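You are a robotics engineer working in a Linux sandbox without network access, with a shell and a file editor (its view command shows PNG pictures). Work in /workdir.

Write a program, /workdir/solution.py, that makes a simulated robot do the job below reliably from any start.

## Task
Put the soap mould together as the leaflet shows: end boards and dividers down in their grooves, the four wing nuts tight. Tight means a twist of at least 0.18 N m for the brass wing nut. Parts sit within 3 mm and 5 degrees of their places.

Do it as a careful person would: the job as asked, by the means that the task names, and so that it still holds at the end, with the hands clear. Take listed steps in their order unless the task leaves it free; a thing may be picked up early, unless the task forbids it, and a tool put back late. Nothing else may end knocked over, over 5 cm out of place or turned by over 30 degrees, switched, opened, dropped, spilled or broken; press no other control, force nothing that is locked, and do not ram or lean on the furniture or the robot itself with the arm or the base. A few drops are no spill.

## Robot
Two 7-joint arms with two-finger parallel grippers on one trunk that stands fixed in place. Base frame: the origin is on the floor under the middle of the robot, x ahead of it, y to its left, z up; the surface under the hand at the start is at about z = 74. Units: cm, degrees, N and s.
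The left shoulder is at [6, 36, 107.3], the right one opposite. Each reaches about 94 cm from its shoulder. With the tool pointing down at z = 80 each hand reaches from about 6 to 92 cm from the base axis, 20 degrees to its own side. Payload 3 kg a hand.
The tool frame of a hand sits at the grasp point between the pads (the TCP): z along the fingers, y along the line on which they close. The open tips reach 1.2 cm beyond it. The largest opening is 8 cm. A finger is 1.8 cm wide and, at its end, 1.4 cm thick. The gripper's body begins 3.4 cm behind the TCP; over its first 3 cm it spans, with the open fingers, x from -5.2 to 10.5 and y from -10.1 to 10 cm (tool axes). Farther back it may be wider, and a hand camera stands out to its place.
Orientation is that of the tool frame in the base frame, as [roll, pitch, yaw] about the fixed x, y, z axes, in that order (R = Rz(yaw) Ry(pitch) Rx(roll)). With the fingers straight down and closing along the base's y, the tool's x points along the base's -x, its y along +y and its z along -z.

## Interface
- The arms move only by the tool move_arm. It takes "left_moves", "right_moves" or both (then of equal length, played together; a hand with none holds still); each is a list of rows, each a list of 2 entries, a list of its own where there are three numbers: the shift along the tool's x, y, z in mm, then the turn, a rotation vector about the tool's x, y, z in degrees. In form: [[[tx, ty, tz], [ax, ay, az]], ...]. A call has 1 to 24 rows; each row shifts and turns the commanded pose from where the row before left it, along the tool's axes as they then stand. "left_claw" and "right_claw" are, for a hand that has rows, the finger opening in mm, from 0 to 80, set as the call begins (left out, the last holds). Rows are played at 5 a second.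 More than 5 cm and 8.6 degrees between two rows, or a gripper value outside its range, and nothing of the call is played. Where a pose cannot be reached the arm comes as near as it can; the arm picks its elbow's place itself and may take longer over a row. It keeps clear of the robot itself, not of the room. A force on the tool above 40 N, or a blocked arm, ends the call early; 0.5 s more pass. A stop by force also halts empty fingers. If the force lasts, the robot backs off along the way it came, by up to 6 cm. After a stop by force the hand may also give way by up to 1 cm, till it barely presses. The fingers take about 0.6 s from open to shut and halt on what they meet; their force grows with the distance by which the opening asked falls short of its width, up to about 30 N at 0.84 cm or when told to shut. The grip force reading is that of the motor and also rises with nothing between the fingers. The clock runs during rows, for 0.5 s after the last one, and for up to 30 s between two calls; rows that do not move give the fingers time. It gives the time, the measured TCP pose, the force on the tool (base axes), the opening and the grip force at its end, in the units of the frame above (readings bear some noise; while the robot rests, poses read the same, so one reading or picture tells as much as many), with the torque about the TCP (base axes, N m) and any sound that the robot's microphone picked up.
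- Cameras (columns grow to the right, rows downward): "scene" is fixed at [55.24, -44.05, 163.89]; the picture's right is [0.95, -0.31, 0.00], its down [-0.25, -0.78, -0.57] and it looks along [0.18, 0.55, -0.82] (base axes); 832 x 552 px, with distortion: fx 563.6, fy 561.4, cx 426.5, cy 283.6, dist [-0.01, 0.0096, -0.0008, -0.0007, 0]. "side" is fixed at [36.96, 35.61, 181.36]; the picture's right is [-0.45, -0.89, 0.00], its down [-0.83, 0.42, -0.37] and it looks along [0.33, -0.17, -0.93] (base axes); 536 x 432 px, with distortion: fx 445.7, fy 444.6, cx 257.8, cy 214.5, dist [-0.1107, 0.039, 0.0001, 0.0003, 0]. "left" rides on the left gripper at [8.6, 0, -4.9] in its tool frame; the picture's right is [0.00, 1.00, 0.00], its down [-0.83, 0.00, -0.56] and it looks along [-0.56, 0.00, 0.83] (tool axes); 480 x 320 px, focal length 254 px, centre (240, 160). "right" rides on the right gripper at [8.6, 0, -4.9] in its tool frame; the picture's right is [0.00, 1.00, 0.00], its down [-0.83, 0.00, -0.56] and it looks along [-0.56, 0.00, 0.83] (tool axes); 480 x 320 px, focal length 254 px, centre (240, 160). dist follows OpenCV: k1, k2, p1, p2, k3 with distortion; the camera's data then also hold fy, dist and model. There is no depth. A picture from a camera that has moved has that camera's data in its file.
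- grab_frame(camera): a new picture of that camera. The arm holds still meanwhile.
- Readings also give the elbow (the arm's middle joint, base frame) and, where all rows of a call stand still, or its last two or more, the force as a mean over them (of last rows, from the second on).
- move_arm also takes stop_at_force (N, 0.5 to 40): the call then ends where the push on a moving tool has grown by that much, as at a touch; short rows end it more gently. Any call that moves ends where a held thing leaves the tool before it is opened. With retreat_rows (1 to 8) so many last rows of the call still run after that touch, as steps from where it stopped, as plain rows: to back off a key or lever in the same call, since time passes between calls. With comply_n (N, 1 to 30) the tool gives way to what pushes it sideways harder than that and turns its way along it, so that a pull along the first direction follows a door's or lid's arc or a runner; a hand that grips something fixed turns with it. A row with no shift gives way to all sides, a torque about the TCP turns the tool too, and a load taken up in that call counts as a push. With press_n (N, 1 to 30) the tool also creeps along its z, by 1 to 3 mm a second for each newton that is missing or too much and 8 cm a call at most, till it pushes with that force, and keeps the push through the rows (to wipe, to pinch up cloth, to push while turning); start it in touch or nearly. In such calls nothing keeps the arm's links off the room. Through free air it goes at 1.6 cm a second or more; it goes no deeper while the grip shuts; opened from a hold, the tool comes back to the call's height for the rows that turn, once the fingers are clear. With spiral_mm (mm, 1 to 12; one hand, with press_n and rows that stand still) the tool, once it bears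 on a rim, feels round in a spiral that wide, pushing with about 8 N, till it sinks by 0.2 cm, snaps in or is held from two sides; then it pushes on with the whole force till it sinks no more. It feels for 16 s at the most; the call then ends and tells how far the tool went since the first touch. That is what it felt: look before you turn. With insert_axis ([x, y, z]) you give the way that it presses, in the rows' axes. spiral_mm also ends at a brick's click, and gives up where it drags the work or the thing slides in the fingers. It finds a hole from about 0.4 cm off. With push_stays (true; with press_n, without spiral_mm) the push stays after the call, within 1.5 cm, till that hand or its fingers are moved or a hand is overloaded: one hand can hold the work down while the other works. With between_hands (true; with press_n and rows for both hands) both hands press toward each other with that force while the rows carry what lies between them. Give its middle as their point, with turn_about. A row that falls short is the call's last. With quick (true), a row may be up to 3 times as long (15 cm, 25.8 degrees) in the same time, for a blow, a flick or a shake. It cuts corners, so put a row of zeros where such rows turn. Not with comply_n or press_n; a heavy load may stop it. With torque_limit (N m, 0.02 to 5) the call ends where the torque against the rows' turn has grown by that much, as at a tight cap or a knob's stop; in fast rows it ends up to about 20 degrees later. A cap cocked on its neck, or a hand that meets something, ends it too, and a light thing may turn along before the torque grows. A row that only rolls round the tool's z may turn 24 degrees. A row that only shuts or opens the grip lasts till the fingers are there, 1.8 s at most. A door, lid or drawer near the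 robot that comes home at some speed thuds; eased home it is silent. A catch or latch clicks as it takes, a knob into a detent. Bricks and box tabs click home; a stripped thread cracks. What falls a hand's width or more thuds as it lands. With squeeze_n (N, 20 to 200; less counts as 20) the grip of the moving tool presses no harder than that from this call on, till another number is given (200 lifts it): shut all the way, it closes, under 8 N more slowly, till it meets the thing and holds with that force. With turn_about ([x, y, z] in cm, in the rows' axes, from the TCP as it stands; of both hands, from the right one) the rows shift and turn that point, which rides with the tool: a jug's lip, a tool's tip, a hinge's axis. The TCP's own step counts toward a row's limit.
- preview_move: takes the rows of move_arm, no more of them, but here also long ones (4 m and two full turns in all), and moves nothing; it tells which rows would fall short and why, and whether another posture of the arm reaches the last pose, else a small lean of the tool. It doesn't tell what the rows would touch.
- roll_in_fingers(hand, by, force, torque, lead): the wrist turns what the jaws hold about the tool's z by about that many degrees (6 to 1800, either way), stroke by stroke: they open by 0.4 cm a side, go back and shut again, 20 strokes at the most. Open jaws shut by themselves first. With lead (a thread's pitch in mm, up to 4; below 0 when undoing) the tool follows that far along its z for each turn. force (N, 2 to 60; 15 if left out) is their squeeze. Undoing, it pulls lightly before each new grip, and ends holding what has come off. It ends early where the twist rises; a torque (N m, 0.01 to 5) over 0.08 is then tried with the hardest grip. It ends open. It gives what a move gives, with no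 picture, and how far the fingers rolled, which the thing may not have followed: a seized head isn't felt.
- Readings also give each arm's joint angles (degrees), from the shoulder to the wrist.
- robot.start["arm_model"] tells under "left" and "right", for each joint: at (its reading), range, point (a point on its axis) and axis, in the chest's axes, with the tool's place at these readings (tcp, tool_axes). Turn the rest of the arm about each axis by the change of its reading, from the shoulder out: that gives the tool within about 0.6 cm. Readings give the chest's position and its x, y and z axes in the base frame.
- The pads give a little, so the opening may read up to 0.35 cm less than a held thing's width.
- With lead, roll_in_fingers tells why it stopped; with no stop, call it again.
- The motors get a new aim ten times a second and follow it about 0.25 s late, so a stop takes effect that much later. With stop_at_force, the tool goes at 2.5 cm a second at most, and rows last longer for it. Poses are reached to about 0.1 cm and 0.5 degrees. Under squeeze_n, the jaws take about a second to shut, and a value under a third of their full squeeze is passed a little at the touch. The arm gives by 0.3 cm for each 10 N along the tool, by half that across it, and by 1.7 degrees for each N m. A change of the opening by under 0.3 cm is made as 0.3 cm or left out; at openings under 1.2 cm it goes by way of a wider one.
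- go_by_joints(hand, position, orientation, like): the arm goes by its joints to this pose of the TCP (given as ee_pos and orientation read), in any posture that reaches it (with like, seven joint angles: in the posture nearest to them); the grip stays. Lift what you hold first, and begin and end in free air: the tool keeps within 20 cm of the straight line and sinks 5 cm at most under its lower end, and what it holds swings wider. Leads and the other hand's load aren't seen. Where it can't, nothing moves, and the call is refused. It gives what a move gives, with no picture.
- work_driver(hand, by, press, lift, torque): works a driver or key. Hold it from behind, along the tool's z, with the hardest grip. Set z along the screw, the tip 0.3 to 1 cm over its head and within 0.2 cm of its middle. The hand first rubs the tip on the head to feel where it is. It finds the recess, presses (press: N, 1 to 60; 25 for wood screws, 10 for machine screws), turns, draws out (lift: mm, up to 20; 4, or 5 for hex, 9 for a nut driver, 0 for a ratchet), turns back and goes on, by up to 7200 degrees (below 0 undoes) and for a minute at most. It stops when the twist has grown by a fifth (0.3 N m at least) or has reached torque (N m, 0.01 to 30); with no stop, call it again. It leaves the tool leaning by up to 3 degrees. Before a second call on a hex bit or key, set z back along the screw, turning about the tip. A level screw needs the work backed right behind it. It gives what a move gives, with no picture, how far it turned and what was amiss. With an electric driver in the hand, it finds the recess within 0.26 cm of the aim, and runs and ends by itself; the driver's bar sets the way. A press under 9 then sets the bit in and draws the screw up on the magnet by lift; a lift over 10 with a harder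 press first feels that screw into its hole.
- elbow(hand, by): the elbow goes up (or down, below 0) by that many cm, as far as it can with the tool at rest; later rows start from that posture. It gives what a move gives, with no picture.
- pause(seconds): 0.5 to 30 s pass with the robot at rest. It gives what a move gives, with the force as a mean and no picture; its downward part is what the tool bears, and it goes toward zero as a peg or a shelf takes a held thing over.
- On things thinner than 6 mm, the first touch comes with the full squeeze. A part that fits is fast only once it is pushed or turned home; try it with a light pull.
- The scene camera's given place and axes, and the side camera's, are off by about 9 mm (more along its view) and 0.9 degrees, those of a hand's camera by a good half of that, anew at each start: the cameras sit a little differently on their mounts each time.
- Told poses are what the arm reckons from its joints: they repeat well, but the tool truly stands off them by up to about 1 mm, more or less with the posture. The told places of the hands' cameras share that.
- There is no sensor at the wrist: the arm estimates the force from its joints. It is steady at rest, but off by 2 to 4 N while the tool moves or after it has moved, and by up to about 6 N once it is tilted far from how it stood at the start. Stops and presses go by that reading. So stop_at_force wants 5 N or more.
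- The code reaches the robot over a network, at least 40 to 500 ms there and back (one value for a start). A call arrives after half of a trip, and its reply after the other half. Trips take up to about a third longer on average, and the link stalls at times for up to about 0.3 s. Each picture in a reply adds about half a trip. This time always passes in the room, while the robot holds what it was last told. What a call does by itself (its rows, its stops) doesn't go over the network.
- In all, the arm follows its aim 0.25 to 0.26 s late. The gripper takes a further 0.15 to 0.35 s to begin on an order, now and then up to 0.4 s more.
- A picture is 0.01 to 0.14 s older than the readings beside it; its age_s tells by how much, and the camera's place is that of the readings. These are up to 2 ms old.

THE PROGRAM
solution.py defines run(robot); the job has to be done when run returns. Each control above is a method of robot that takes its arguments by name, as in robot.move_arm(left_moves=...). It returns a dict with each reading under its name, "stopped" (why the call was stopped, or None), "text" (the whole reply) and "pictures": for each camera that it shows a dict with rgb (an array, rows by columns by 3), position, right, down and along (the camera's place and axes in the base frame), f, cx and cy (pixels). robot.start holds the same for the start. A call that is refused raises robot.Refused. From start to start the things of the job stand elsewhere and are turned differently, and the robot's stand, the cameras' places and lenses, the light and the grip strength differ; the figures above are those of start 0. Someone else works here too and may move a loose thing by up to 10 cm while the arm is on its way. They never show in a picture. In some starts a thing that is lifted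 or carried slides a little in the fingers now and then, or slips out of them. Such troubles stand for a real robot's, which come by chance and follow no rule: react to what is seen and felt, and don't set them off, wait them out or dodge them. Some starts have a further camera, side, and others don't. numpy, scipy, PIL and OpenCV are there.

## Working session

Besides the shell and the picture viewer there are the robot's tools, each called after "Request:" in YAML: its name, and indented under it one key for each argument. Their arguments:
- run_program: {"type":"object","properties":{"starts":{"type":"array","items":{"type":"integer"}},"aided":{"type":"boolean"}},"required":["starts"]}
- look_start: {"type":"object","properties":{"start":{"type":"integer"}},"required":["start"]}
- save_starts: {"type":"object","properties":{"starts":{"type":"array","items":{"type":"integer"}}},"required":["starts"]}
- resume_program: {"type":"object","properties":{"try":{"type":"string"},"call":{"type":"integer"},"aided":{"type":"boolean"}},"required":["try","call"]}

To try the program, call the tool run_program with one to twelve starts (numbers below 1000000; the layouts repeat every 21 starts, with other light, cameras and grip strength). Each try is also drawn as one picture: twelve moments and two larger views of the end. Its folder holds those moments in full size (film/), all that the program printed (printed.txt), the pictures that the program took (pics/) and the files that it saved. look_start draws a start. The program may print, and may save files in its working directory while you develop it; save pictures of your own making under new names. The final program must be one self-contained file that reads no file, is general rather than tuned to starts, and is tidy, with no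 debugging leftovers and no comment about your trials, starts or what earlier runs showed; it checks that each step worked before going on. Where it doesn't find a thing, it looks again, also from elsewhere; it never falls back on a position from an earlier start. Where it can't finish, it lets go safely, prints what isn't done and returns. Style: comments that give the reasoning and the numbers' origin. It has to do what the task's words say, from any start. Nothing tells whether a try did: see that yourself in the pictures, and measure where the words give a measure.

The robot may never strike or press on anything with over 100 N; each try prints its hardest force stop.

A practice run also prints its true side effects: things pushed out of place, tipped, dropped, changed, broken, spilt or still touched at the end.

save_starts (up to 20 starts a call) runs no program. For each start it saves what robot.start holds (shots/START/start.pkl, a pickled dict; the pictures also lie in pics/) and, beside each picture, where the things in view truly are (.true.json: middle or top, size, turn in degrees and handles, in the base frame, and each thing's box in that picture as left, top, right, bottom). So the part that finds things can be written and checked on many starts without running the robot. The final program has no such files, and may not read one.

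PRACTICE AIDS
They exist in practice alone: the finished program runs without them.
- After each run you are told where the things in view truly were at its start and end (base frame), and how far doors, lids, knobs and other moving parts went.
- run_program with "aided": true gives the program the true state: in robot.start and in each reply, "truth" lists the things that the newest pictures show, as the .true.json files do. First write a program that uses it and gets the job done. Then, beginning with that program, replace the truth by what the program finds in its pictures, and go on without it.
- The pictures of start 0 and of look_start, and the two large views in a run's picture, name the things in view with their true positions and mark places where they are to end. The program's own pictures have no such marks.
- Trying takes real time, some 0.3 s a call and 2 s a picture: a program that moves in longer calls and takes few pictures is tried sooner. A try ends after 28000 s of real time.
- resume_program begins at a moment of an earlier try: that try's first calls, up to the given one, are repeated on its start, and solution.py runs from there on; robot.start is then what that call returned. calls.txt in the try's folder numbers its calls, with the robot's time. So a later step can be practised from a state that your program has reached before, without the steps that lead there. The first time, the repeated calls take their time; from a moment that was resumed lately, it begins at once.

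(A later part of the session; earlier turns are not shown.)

Request:
run_program:
  starts: [1,2,3,4]

```text
start 1: the program ran to its end; ended at 366 s after 200 calls; force stops 0; side effects: none; picture: runs/058_start1/film.png
truly, at the start (base frame, cm): mould base middle [62.2, 2.6, 77.8], turned 96.0 degrees; mould side middle [73.0, 27.6, 76.6], turned -4.0 degrees; mould side middle [80.7, 41.4, 76.6], turned -3.0 degrees; end board middle [85.0, -20.3, 77.4], turned -105.0 degrees; mould divider middle [84.0, -24.2, 78.3], turned -105.0 degrees; mould divider middle [83.0, -28.1, 78.3], turned -105.0 degrees; mould divider middle [81.9, -31.9, 78.3], turned -105.0 degrees; mould divider middle [80.9, -35.8, 78.3], turned -105.0 degrees; end board middle [79.9, -39.7, 77.4], turned -105.0 degrees; brass wing nut middle [77.1, 5.7, 74.6], turned -179.0 degrees; brass wing nut middle [71.7, 48.2, 74.6], turned -135.0 degrees; brass wing nut middle [76.8, 33.9, 74.6], turned 170.0 degrees; brass wing nut middle [78.8, -4.2, 74.6], turned -51.0 degrees; slotted block middle [82.4, -30.0, 75.2], turned -105.0 degrees
truly, at the end (base frame, cm): mould base middle [62.2, 2.6, 77.8], turned 96.0 degrees; mould side middle [66.8, 3.1, 78.4], turned 96.0 degrees; mould side middle [57.5, 2.1, 78.4], turned -85.0 degrees; end board middle [85.0, -20.3, 77.4], turned -105.0 degrees; mould divider middle [84.0, -24.2, 78.3], turned -105.0 degrees; mould divider middle [83.0, -28.1, 78.3], turned -105.0 degrees; mould divider middle [81.9, -31.9, 78.3], turned -105.0 degrees; mould divider middle [80.9, -35.8, 78.3], turned -105.0 degrees; end board middle [79.9, -39.7, 77.4], turned -105.0 degrees; brass wing nut middle [77.1, 5.7, 74.6],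 turned -179.0 degrees; brass wing nut middle [71.7, 48.2, 74.6], turned -135.0 degrees; brass wing nut middle [76.8, 33.9, 74.6], turned 170.0 degrees; brass wing nut middle [78.8, -4.2, 74.6], turned -51.0 degrees; leaflet middle [104.0, 8.3, 87.3], turned -83.0 degrees; slotted block middle [82.4, -30.0, 75.2], turned -105.0 degrees
Looking again: the left arm did not get to [57.6  2.1 88.5]: stopped in row 4 (left hand): the held thing left the tool; the commanded pose is now the measured one. (50)
! drop 14 5 16 [61.81  9.24 88.51] (101)
Looking again: test drop. (101)
[sides on] (200)

start 2: the program ran to its end; ended at 355 s after 198 calls; force stops 1, the hardest at 40 N; side effects: none; picture: runs/058_start2/film.png
truly, at the start (base frame, cm): mould base middle [68.7, 16.4, 77.8], turned 9.0 degrees; mould side middle [70.5, 42.9, 76.6], turned 174.0 degrees; mould side middle [79.3, 53.6, 76.6], turned -1.0 degrees; end board middle [78.2, -7.6, 77.4], turned -81.0 degrees; mould divider middle [78.8, -11.5, 78.3], turned -81.0 degrees; mould divider middle [79.4, -15.5, 78.3], turned -81.0 degrees; mould divider middle [80.0, -19.4, 78.3], turned -81.0 degrees; mould divider middle [80.7, -23.4, 78.3], turned -81.0 degrees; end board middle [81.3, -27.3, 77.4], turned -81.0 degrees; brass wing nut middle [73.2, 33.1, 74.6], turned 50.0 degrees; brass wing nut middle [77.6, 1.4, 74.6], turned -114.0 degrees; brass wing nut middle [70.9, 64.9, 74.6], turned 38.0 degrees; brass wing nut middle [79.4, 30.0, 74.6], turned -164.0 degrees
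truly, at the end (base frame, cm): mould base middle [61.8, 5.9, 77.8], turned 89.0 degrees; mould side middle [57.1, 6.0, 78.4], turned -91.0 degrees; mould side middle [66.5, 5.8, 78.4], turned 89.0 degrees; end board middle [78.2, -7.6, 77.4], turned -81.0 degrees; mould divider middle [78.8, -11.5, 78.3], turned -81.0 degrees; mould divider middle [79.4, -15.5, 78.3], turned -81.0 degrees; mould divider middle [80.0, -19.4, 78.3], turned -81.0 degrees; mould divider middle [80.7, -23.4, 78.3], turned -81.0 degrees; end board middle [81.3, -27.3, 77.4], turned -81.0 degrees; brass wing nut middle [72.6, 33.3, 74.7], turned 59.0 degrees; brass wing nut middle [77.6, 1.4, 74.6], turned -114.0 degrees; brass wing nut middle [70.9, 64.9, 74.6], turned 38.0 degrees; brass wing nut middle [79.5, 29.2, 74.7], turned -158.0 degrees; slotted block middle [79.7, -17.4, 75.2], turned -81.0 degrees; leaflet middle [105.8, 7.6, 87.3], turned -87.0 degrees
! drop 5 4 9 [70.06 38.51 88.37] (52)
Looking again: test drop. (52)
Looking again: the fingers missed the side. (102)
[sides on] (198)

start 3: the program ran to its end; ended at 421 s after 246 calls; force stops 0; side effects: mould nut on the floor; picture: runs/058_start3/film.png
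truly, at the start (base frame, cm): mould base middle [77.4, -6.5, 77.8], turned 27.0 degrees; mould side middle [72.4, 26.5, 76.6], turned 3.0 degrees; mould side middle [74.1, 34.0, 76.6], turned -8.0 degrees; end board middle [79.4, -25.3, 77.4], turned -121.0 degrees; mould divider middle [77.4, -28.7, 78.3], turned -121.0 degrees; mould divider middle [75.3, -32.1, 78.3], turned -121.0 degrees; mould divider middle [73.3, -35.6, 78.3], turned -121.0 degrees; mould divider middle [71.2, -39.0, 78.3], turned -121.0 degrees; end board middle [69.2, -42.4, 77.4], turned -121.0 degrees; brass wing nut middle [91.8, 27.0, 74.6], turned 160.0 degrees; brass wing nut middle [89.3, 14.8, 74.6], turned 136.0 degrees; brass wing nut middle [78.4, 11.8, 74.6], turned -46.0 degrees; brass wing nut middle [68.9, 10.3, 74.6], turned -98.0 degrees; slotted block middle [74.3, -33.9, 75.2], turned -121.0 degrees
truly, at the end (base frame, cm): mould base middle [64.7, 3.9, 77.8], turned -86.0 degrees; mould side middle [69.3, 4.2, 78.4], turned 94.0 degrees; mould side middle [60.0, 3.6, 78.4], turned -86.0 degrees; end board middle [79.4, -25.3, 77.4], turned -121.0 degrees; mould divider middle [77.4, -28.7, 78.3], turned -121.0 degrees; mould divider middle [75.3, -32.1, 78.3], turned -121.0 degrees; mould divider middle [73.3, -35.6, 78.3], turned -121.0 degrees; mould divider middle [71.2, -39.0, 78.3], turned -121.0 degrees; end board middle [69.2, -42.4, 77.4], turned -121.0 degrees; brass wing nut middle [91.8, 27.0, 74.6], turned 160.0 degrees; brass wing nut middle [89.3, 14.8, 74.6], turned 136.0 degrees; brass wing nut middle [78.4, 11.8, 74.6], turned -46.0 degrees; brass wing nut middle [122.1, 103.6, 0.6], turned -130.0 degrees; slotted block middle [74.3, -33.9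, 75.2], turned -121.0 degrees
! drop 12 4 26 [72.77 17.01 88.25] (60)
Looking again: test drop. (60)
Looking again: the fingers missed the base. (147)
[sides on] (246)

start 4: the program ran to its end; ended at 812 s after 534 calls; force stops 0; side effects: none; picture: runs/058_start4/film.png
truly, at the start (base frame, cm): mould base middle [75.2, 5.7, 77.8], turned 15.0 degrees; mould side middle [70.1, 41.2, 76.6], turned 2.0 degrees; mould side middle [72.4, 46.7, 76.6], turned -2.0 degrees; end board middle [78.9, -10.4, 77.4], turned -115.0 degrees; mould divider middle [77.2, -14.0, 78.3], turned -115.0 degrees; mould divider middle [75.5, -17.7, 78.3], turned -115.0 degrees; mould divider middle [73.8, -21.3, 78.3], turned -115.0 degrees; mould divider middle [72.1, -24.9, 78.3], turned -115.0 degrees; end board middle [70.5, -28.6, 77.4], turned -115.0 degrees; brass wing nut middle [86.0, 31.4, 74.6], turned 131.0 degrees; brass wing nut middle [68.5, 55.2, 74.6], turned -14.0 degrees; brass wing nut middle [64.0, 28.2, 74.6], turned -29.0 degrees; brass wing nut middle [75.2, 22.8, 74.6], turned 120.0 degrees; slotted block middle [74.7, -19.5, 75.2], turned -115.0 degrees
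truly, at the end (base frame, cm): mould base middle [62.3, 4.9, 77.8], turned 87.0 degrees; mould side middle [57.5, 5.1, 78.4], turned -93.0 degrees; mould side middle [65.9, 34.4, 76.6], turned -30.0 degrees; end board middle [78.9, -10.4, 77.4], turned -115.0 degrees; mould divider middle [77.2, -14.0, 78.3], turned -115.0 degrees; mould divider middle [75.5, -17.7, 78.3], turned -115.0 degrees; mould divider middle [73.8, -21.3, 78.3], turned -115.0 degrees; mould divider middle [72.1, -24.9, 78.3], turned -115.0 degrees; end board middle [70.5, -28.6, 77.4], turned -115.0 degrees; brass wing nut middle [86.0, 31.4, 74.6], turned 131.0 degrees; brass wing nut middle [68.5, 55.2, 74.6], turned -14.0 degrees; brass wing nut middle [64.0, 28.2, 74.6], turned -29.0 degrees; brass wing nut middle [75.2, 22.8, 74.6], turned 120.0 degrees
! drop 13 4 16 [68.24 15.27 88.43] (87)
Looking again: test drop. (87)
Looking again: no hand can bring the side to its place. (155)
Looking again: no hand can bring the side to its place. (197)
Looking again: no hand can bring the side to its place. (238)
Looking again: no hand can bring the side to its place. (280)
Looking again: no hand can bring the side to its place. (322)
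Looking again: no hand can bring the side to its place. (364)
Looking again: no hand can bring the side to its place. (405)
Looking again: no hand can bring the side to its place. (447)
Looking again: no hand can bring the side to its place. (489)
Looking again: no hand can bring the side to its place. (531)
Not done: 1 side(s) not in place, 2 end board(s) not in place, 4 divider(s) not in place, 4 wing nut(s) not tight. (534)
```

```bash
cd /workdir; cat > dev/lf <<'E'
#!/bin/bash
# dev/lf RUN from to : condensed log
awk -v a=$2 -v b=$3 '/^[0-9]+ t/{n=$1} /^== /{n=$3} n>=a && n<=b' /workdir/runs/$1/log.txt | grep -v "travel<survey\|^  add \(div\|end\|wing\|slot\)\|park<use\|^left\|^right\|^chest\|slid \|line_up" | sed 's/ Tz[-0-9.]*//; s/  */ /g' | cut -c1-${4:-170}
E
chmod +x dev/lf; for s in 1 2 3 4; do echo "#### $s"; grep "^== \(right_side\|fetch\|move_nut\|slide\|insert \)\|^Look\|add side\|SHORT" runs/058_start$s/log.txt | cut -c1-110 | head -24; done; dev/lf 058_start2 94 103
```

```text
#### 1
  add side [80.7  41.38 76.57] [0.67 0.84]
  add side [73.04 27.58 76.58] [0.69 0.84]
== insert 49 t=91.6 ['left', 1]
Looking again: the left arm did not get to [57.6  2.1 88.5]: stopped in row 4 (left hand): the held thing left
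  add side [80.7  41.37 76.58] [0.66 0.84]
  add side [72.68 27.21 76.6 ] [0.7  0.84]
Looking again: test drop.
  add side [72.7  27.19 76.57] [0.69 0.86]
  add side [56.75 28.12 76.56] [0.29 0.22]
  add side [89.23 26.08 76.6 ] [0.19 0.22]
  add side [60.79  7.69 78.41] [0.77 0.77 0.94 0.94 0.48 0.42 0.77 0.37 0.94 0.94 0.77 0.77 0.94 0.27 0.94 0.2
== right_side 144 t=257.3 ['side']
== insert 164 t=312.6 ['left', 1]
== insert 187 t=346.1 ['left', 0]
#### 2
  add side [79.21 53.56 76.58] [0.91 0.71]
  add side [70.48 42.89 76.57] [0.89 0.75]
Looking again: test drop.
  add side [79.22 53.55 76.56] [0.89 0.71]
  add side [70.18 28.95 76.59] [0.55 0.69]
Looking again: the fingers missed the side.
  add side [79.21 53.53 76.59] [0.95 0.73]
  add side [70.2  28.95 76.55] [0.74 0.93]
== insert 152 t=280.9 ['left', 1]
== slide 165 t=297.8 ['left']
== insert 185 t=335.3 ['left', 0]
#### 3
  add side [72.51 26.53 76.56] [0.86 0.71]
  add side [74.17 33.95 76.56] [0.67 0.89]
== slide 42 t=62.5 ['left']
Looking again: test drop.
  add side [74.17 33.96 76.56] [0.71 0.87]
  add side [72.58 15.92 76.7 ] [0.39 0.48]
  add side [57.73 36.38 76.56] [0.33 0.35]
  add side [65.   30.65 76.76] [0.14 0.17]
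  add side [72.39 15.71 77.53] [0.85 0.66 0.66 0.85 0.51 0.41 0.41 0.51 0.66 0.85 0.85 0.66 0.42 0.51 0.5  0.4
== insert 108 t=195.9 ['left', 1]
== move_nut 126 t=216.4 ['wing nut']
== slide 142 t=249.2 ['left']
Looking again: the fingers missed the base.
  add side [73.05  0.64 78.41] [0.97]
  add side [74.16 33.95 76.56] [0.67 0.89]
== slide 190 t=332.5 ['left']
== slide 200 t=358.5 ['left']
== slide 210 t=373.6 ['left']
== insert 228 t=400.5 ['left', 0]
#### 4
  add side [72.41 46.81 76.59] [0.81 0.62]
  add side [70.06 41.33 76.58] [0.87 0.68]
== insert 49 t=79.1 ['left', 1]
== slide 65 t=98.2 ['left']
Looking again: test drop.
  add side [57.57  5.11 78.34] [0.96]
  add side [68.19 13.01 76.97] [0.24 0.19]
  add side [67.77 12.53 78.37] [0.76 0.91 0.91 0.76 0.65 0.47 0.76 0.76 0.91 0.76 0.76 0.91 0.75 0.57 0.91 0.7
== right_side 129 t=186.6 ['side']
== fetch_side 143 t=226.9 ['side']
== slide 143 t=226.9 ['left']
== fetch_side 155 t=241.1 ['side']
Looking again: no hand can bring the side to its place.
  add side [57.58  5.08 78.34] [0.97]
  add side [65.89 34.43 76.58] [0.73 0.89]
== fetch_side 197 t=296.8 ['side']
Looking again: no hand can bring the side to its place.
  add side [57.55  5.11 78.35] [0.97]
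  add side [65.88 34.44 76.57] [0.69 0.88]
== fetch_side 238 t=359.5 ['side']
Looking again: no hand can bring the side to its place.
  add side [57.57  5.1  78.34] [0.96]
  add side [65.88 34.43 76.57] [0.7  0.89]
== fetch_side 280 t=422.7 ['side']
 base [68.66 16.38 73.98] [0.94 0.47 0.46]
 add side [79.22 53.55 76.56] [0.89 0.71]
 add side [70.18 28.95 76.59] [0.55 0.69]
survey 96 took 6.6 [('base', None, [68.7, 16.4, 77.8]), ('slotted block', None, [79.7, -17.5, 75.2]), ('end board', None, [81.1, -27.3, 77.3]), ('divider', None, [80.5, -
== mount_sides 96 t=170.8 []
== take 96 t=170.8 ['left', 'side']
98 t186.2 l travel<close_on n33 p[70.15 28.89 84.44] e[-0.03 -0.07 -0.05] F[-0.2 -1. 0.6] o3.61 q[-6,35,13,105,-11,41,-151]
 fit side share 0.61 [70.31 29.04 74.07] r[ -0. -0. -164.12] d[0.13 0.09 0.08] [0. 0. 0.18]
100 t187.6 l move<close_on n1 p[70.24 28.93 82.54] e[-0.07 -0.11 -0.04] F[0.6 0.5 3.4] o3.61 q[-6,37,12,105,-12,40,-151]
101 t190.4 l move<lower n10 p[70.24 28.97 78.51] e[-0.07 -0.07 -0.07] F[ 1.4 -0.3 3.6] o3.61 q[-5,42,12,104,-13,36,-150]
102 t191.8 l grip<close_on n6 p[70.25 28.9 78.65] e[-0.06 -0.14 0.07] F[ 1.6 -0.4 0.4] o2.39 q[-5,42,12,104,-13,36,-150] STOP stopped in row 2 (left hand): the force on t
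Looking again: the fingers missed the side.
== let_go 102 t=191.8 []
```

```bash
cd /workdir; grep "^survey" runs/058_start3/log.txt | sed 's/.*\(\[(.base\)/\1/' | grep -o "('\(wing nut\|side\)'[^)]*)" | tr '\n' ' ' | cut -c1-900; echo; dev/lf 058_start3 100 110; dev/lf 058_start3 126 148 | grep -v "fit wing"; dev/lf 058_start4 129 143
```

```text
('side', None, [72.5, 26.5, 76.6]) ('side', None, [74.2, 34.0, 76.6]) ('wing nut', None, [78.5, 11.8, 74.6]) ('wing nut', None, [69.0, 10.4, 74.7]) ('wing nut', None, [91.7, 26.9, 74.7]) ('wing nut', None, [89.3, 14.8, 74.6]) ('side', None, [74.2, 34.0, 76.6]) ('side', None, [72.4, 15.7, 77.5]) ('wing nut', None, [69.0, 10.4, 74.7]) ('wing nut', None, [78.5, 11.8, 74.6]) ('wing nut', None, [89.3, 14.7, 74.6]) ('wing nut', None, [91.8, 27.0, 74.6]) ('side', 1, [73.0, 0.6, 78.4]) ('side', None, [74.2, 34.0, 76.6]) ('wing nut', None, [78.5, 11.8, 74.6]) ('wing nut', None, [91.8, 26.9, 74.7]) ('wing nut', None, [89.4, 14.7, 74.6]) 

 base [74.44 -4.11 73.95] [0.93 0.41 0.41]
 add side [74.17 33.96 76.56] [0.71 0.87]
 add side [72.58 15.92 76.7 ] [0.39 0.48]
 add side [57.73 36.38 76.56] [0.33 0.35]
 add side [65. 30.65 76.76] [0.14 0.17]
 add side [72.39 15.71 77.53] [0.85 0.66 0.66 0.85 0.51 0.41 0.41 0.51 0.66 0.85 0.85 0.66 0.42 0.51 0.5 0.42]
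survey 102 took 20.3 [('base', None, [74.2, -4.0, 77.8]), ('slotted block', None, [74.3, -33.8, 75.2]), ('end board', None, [69.1, -42.3, 77.3]), ('divider', None, [71.1,
== mount_sides 102 t=164.2 []
== take 102 t=164.2 ['left', 'side']
103 t190.2 l travel<close_on n21 p[72.33 15.83 85.41] e[-0.02 -0. -0.01] F[-1.4 0.4 -0.3] o3.6 q[17,39,-1,95,5,44,-52]
 fit side share 1.00 [72.46 15.51 74.88] r[ -2.8 -3.02 -64. ] d[ 0.03 -0.03 -0.05] [-0. 0. 0.23]
105 t191.2 l move<close_on n1 p[72.37 15.82 83.37] e[-0.06 -0.01 -0. ] F[-0.2 -0.2 3. ] o3.6 q[17,42,-1,94,5,42,-52]
106 t193.7 l move<lower n9 p[72.34 15.77 79.45] e[-0.05 -0.04 0.08] F[-1.1 -0.7 0.6] o3.6 q[17,46,0,93,5,39,-52]
107 t195.9 l grip<close_on n6 p[72.35 15.78 79.46] e[-0.04 -0.03 0.09] F[-0.9 0. 1.2] o2.4 q[17,46,0,93,5,39,-52]
 fit side held share 1.00 [-0.04 -0. 4.56] r[ 0. -0.4 0.04] d[-0.06 -0. -0.02] [ 0. -0.24 0.04]
== insert 108 t=195.9 ['left', 1]
109 t201.1 l travel<over_mould n21 p[72.98 0.54 88.47] e[-0.04 -0. -0. ] F[-0.3 -0.3 -0.7] o2.4 q[17,51,16,70,-15,61,-131]
 fit base share 1.00 [74.36 -4.05 73.99] r[ 0. 0. 14.55] d[ 0.12 -0.05 -0. ] [ 0. 0. -0.08]
 fit side held share 1.00 [-0.03 -0. 4.56] r[ 0.02 -0.37 0.04] d[ 0.01 0. -0.01] [0.02 0.03 0. ]
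 fit side held share 1.00 [0.02 0. 4.57] r[-0.08 -0.15 0.06] d[-0.01 0. -0. ] [-0.08 0.01 0.06]
 fit base share 1.00 [74.37 -4.05 73.99] r[ 0. 0. 14.55] d[ 0. -0. -0.] [ 0. 0. -0.01]
== move_nut 126 t=216.4 ['wing nut']
== take 126 t=216.4 ['left', 'wing nut']
127 t222.8 l travel<close_on n13 p[68.89 10.37 81.38] e[-0.08 0.01 0.05] F[-0.7 0.7 1.2] o3.6 q[19,42,4,96,-4,42,-74]
129 t224.6 l move<close_on n1 p[68.89 10.32 79.42] e[-0.11 -0.02 0.12] F[-0.8 -0.2 0.6] o3.6 q[19,44,3,95,-4,40,-74]
130 t228.0 l move<lower n10 p[68.95 10.32 75.35] e[-0.05 -0.02 0.05] F[-1.4 -0.5 0.8] o3.6 q[19,49,3,94,-4,37,-74]
131 t229.5 l grip<close_on n2 p[68.95 10.32 75.36] e[-0.04 -0.02 0.06] F[-1.4 -0.7 0.8] o2.2 q[19,49,3,94,-4,37,-74]
132 t231.0 l grip<close_on n2 p[68.95 10.32 75.35] e[-0.04 -0.02 0.05] F[-1.5 -0.7 0.8] o1.9 q[19,49,3,94,-4,37,-74]
133 t232.5 l grip<close_on n2 p[68.95 10.32 75.34] e[-0.04 -0.02 0.04] F[-1.3 -0.6 0.6] o1.79 q[19,49,3,94,-4,37,-74]
134 t239.1 l grip<close_on n6 p[68.95 10.32 75.33] e[-0.04 -0.02 0.03] F[-1.4 -0.4 0.6] o1.68 q[19,50,3,94,-4,37,-74]
136 t243.8 l travel<put_down n19 p[70. 45.97 77.36] e[-0.02 -0.02 0.03] F[ 0. -0.3 -1.1] o1.68 q[-13,43,4,103,-4,34,-135]
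138 t245.7 l move<lower n5 p[69.94 45.98 75.43] e[-0.08 -0.01 0.1 ] F[-0.6 -1.7 0.6] o1.68 q[-13,45,4,102,-5,33,-134]
140 t247.8 l grip<release n4 p[69.95 45.97 75.41] e[-0.07 -0.01 0.08] F[-0.7 -1.6 0.9] o3.69 q[-13,45,4,102,-5,33,-134]
141 t249.2 l move<release n4 p[69.99 45.96 82.34] e[-0.03 -0.02 0.01] F[-0.9 -1.2 0.8] o3.69 q[-14,37,5,105,-4,39,-135]
== slide 142 t=249.2 ['left']
143 t258.3 l travel<close_on n21 p[73.15 0.42 86.34] e[-0.04 -0.06 0.04] F[ 0.6 -0.3 1.9] o3.18 q[37,53,-14,69,13,59,36]
 fit base+1 share 0.87 [74.39 -4.08 73.95] r[ 0. 0. 14.48] d[ 0.03 -0.02 -0.04] [ 0. 0. -0.02]
145 t259.6 l move<close_on n1 p[73.17 0.43 84.28] e[-0.05 -0.03 0.03] F[-0.8 -0.3 -1.2] o3.18 q[37,55,-14,69,13,58,36]
146 t262.0 l move<lower n9 p[73.14 0.46 80.26] e[-0.08 -0. 0.01] F[-1. -1.1 1.2] o3.18 q[38,60,-15,68,16,55,35]
147 t268.6 l grip<close_on n6 p[73.13 0.38 80.29] e[-0.09 -0.09 0.04] F[-0.8 -3.6 1.3] o2.75 q[38,60,-15,68,16,55,35]
Looking again: the fingers missed the base.
== let_go 147 t=268.6 []
== mount_sides 129 t=186.6 []
== right_side 129 t=186.6 ['side']
== take 129 t=186.6 ['left', 'side']
130 t210.6 l travel<close_on n6 p[67.74 12.43 86.21] e[-0.03 -0.09 -0.06] F[0.3 0.5 0.8] o3.56 q[39,36,-20,101,16,46,78]
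 fit side share 1.00 [67.76 12.55 75.76] r[ 0.28 0.07 67.37] d[ 0. 0.01 -0.01] [-0. -0. -0.05]
132 t211.5 l move<close_on n1 p[67.74 12.42 84.33] e[-0.05 -0.11 0.07] F[ 0.5 -0.9 0.8] o3.56 q[38,38,-19,101,17,44,78]
133 t213.8 l move<lower n9 p[67.75 12.43 80.27] e[-0.03 -0.1 0.01] F[1.5 0. 1.8] o3.56 q[37,43,-18,100,18,41,77]
134 t216.0 l grip<close_on n6 p[67.75 12.42 80.28] e[-0.02 -0.11 0.03] F[ 1.6 -0.3 1.8] o2.4 q[37,43,-18,100,18,41,77]
 fit side held share 1.00 [-0.09 -0.01 4.55] r[-0.02 0.2 -0.06] d[-0.01 -0.01 -0. ] [-0.02 0.17 -0.06]
136 t221.3 l travel<put_down n23 p[73.97 29.91 80.46] e[-0.03 -0.09 -0.04] F[ 0.6 -1.2 -2.5] o2.4 q[10,44,-5,95,5,42,-28]
 fit side held share 1.00 [-0.11 -0.02 4.54] r[-0. 0.05 -0.07] d[-0.02 -0. -0.01] [ 0.02 -0.15 -0.01]
 fit side held share 1.00 [-0.09 -0.01 4.54] r[-0.07 0.05 -0.06] d[-0.01 -0.01 -0.01] [-0.07 0.02 -0.06]
138 t222.2 l move<put_down n1 p[73.96 29.93 80.42] e[ 0.03 -0.13 0.03] F[ 0.4 -1.1 -1. ] o2.4 q[10,44,-5,95,5,42,-28]
139 t223.7 l move<lower n5 p[73.95 29.97 78.5 ] e[ 0.02 -0.09 0.11] F[0.5 0.4 0.2] o2.4 q[9,46,-5,94,5,40,-28]
141 t225.6 l grip<release n4 p[73.93 29.95 78.39] e[ 0. -0.11 -0. ] F[1.1 0.5 1.1] o3.6 q[9,46,-5,94,5,40,-28]
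142 t226.9 l move<release n4 p[73.92 30.02 85.44] e[-0.01 -0.04 0.05] F[ 2.1 -1.2 -3. ] o3.6 q[10,39,-5,96,4,46,-28]
 fit side share 1.00 [74.01 29.89 74.02] r[ 0.04 0.01 -30.17] d[-0.03 -0.02 0.08] [ 0. 0. -0.04]
 fit side share 0.75 [74.2 29.78 73.92] r[ 0.01 -0.06 149.8 ] d[ 0.16 -0.12 -0.01] [ 0. 0. -0.07]
 fit side share 1.00 [74. 29.89 74.03] r[ 0.04 0.01 -30.17] d[-0.01 0.01 0.01] [ 0. -0. 0.]
== fetch_side 143 t=226.9 ['side']
== slide 143 t=226.9 ['left']
```

```bash
cd /workdir; ls; wc -l src/*.py; cat dev/build.sh
```

```text
__pycache__
dev
m049.png
m050.png
m051.png
pics
runs
shots
solution.py
src
start0
   218 src/a_core.py
   157 src/b_arm.py
   189 src/c_view.py
   168 src/d_shapes.py
   218 src/e_find.py
   269 src/f_bench.py
   177 src/g_plan.py
   257 src/h_job.py
   590 src/i_job.py
  2243 total
#!/bin/bash
# build.sh main.py : dev build; prints go to log.txt in the run folder
cd /workdir; cat src/*.py dev/harness.py $1 > solution.py; python3 -m py_compile solution.py
```

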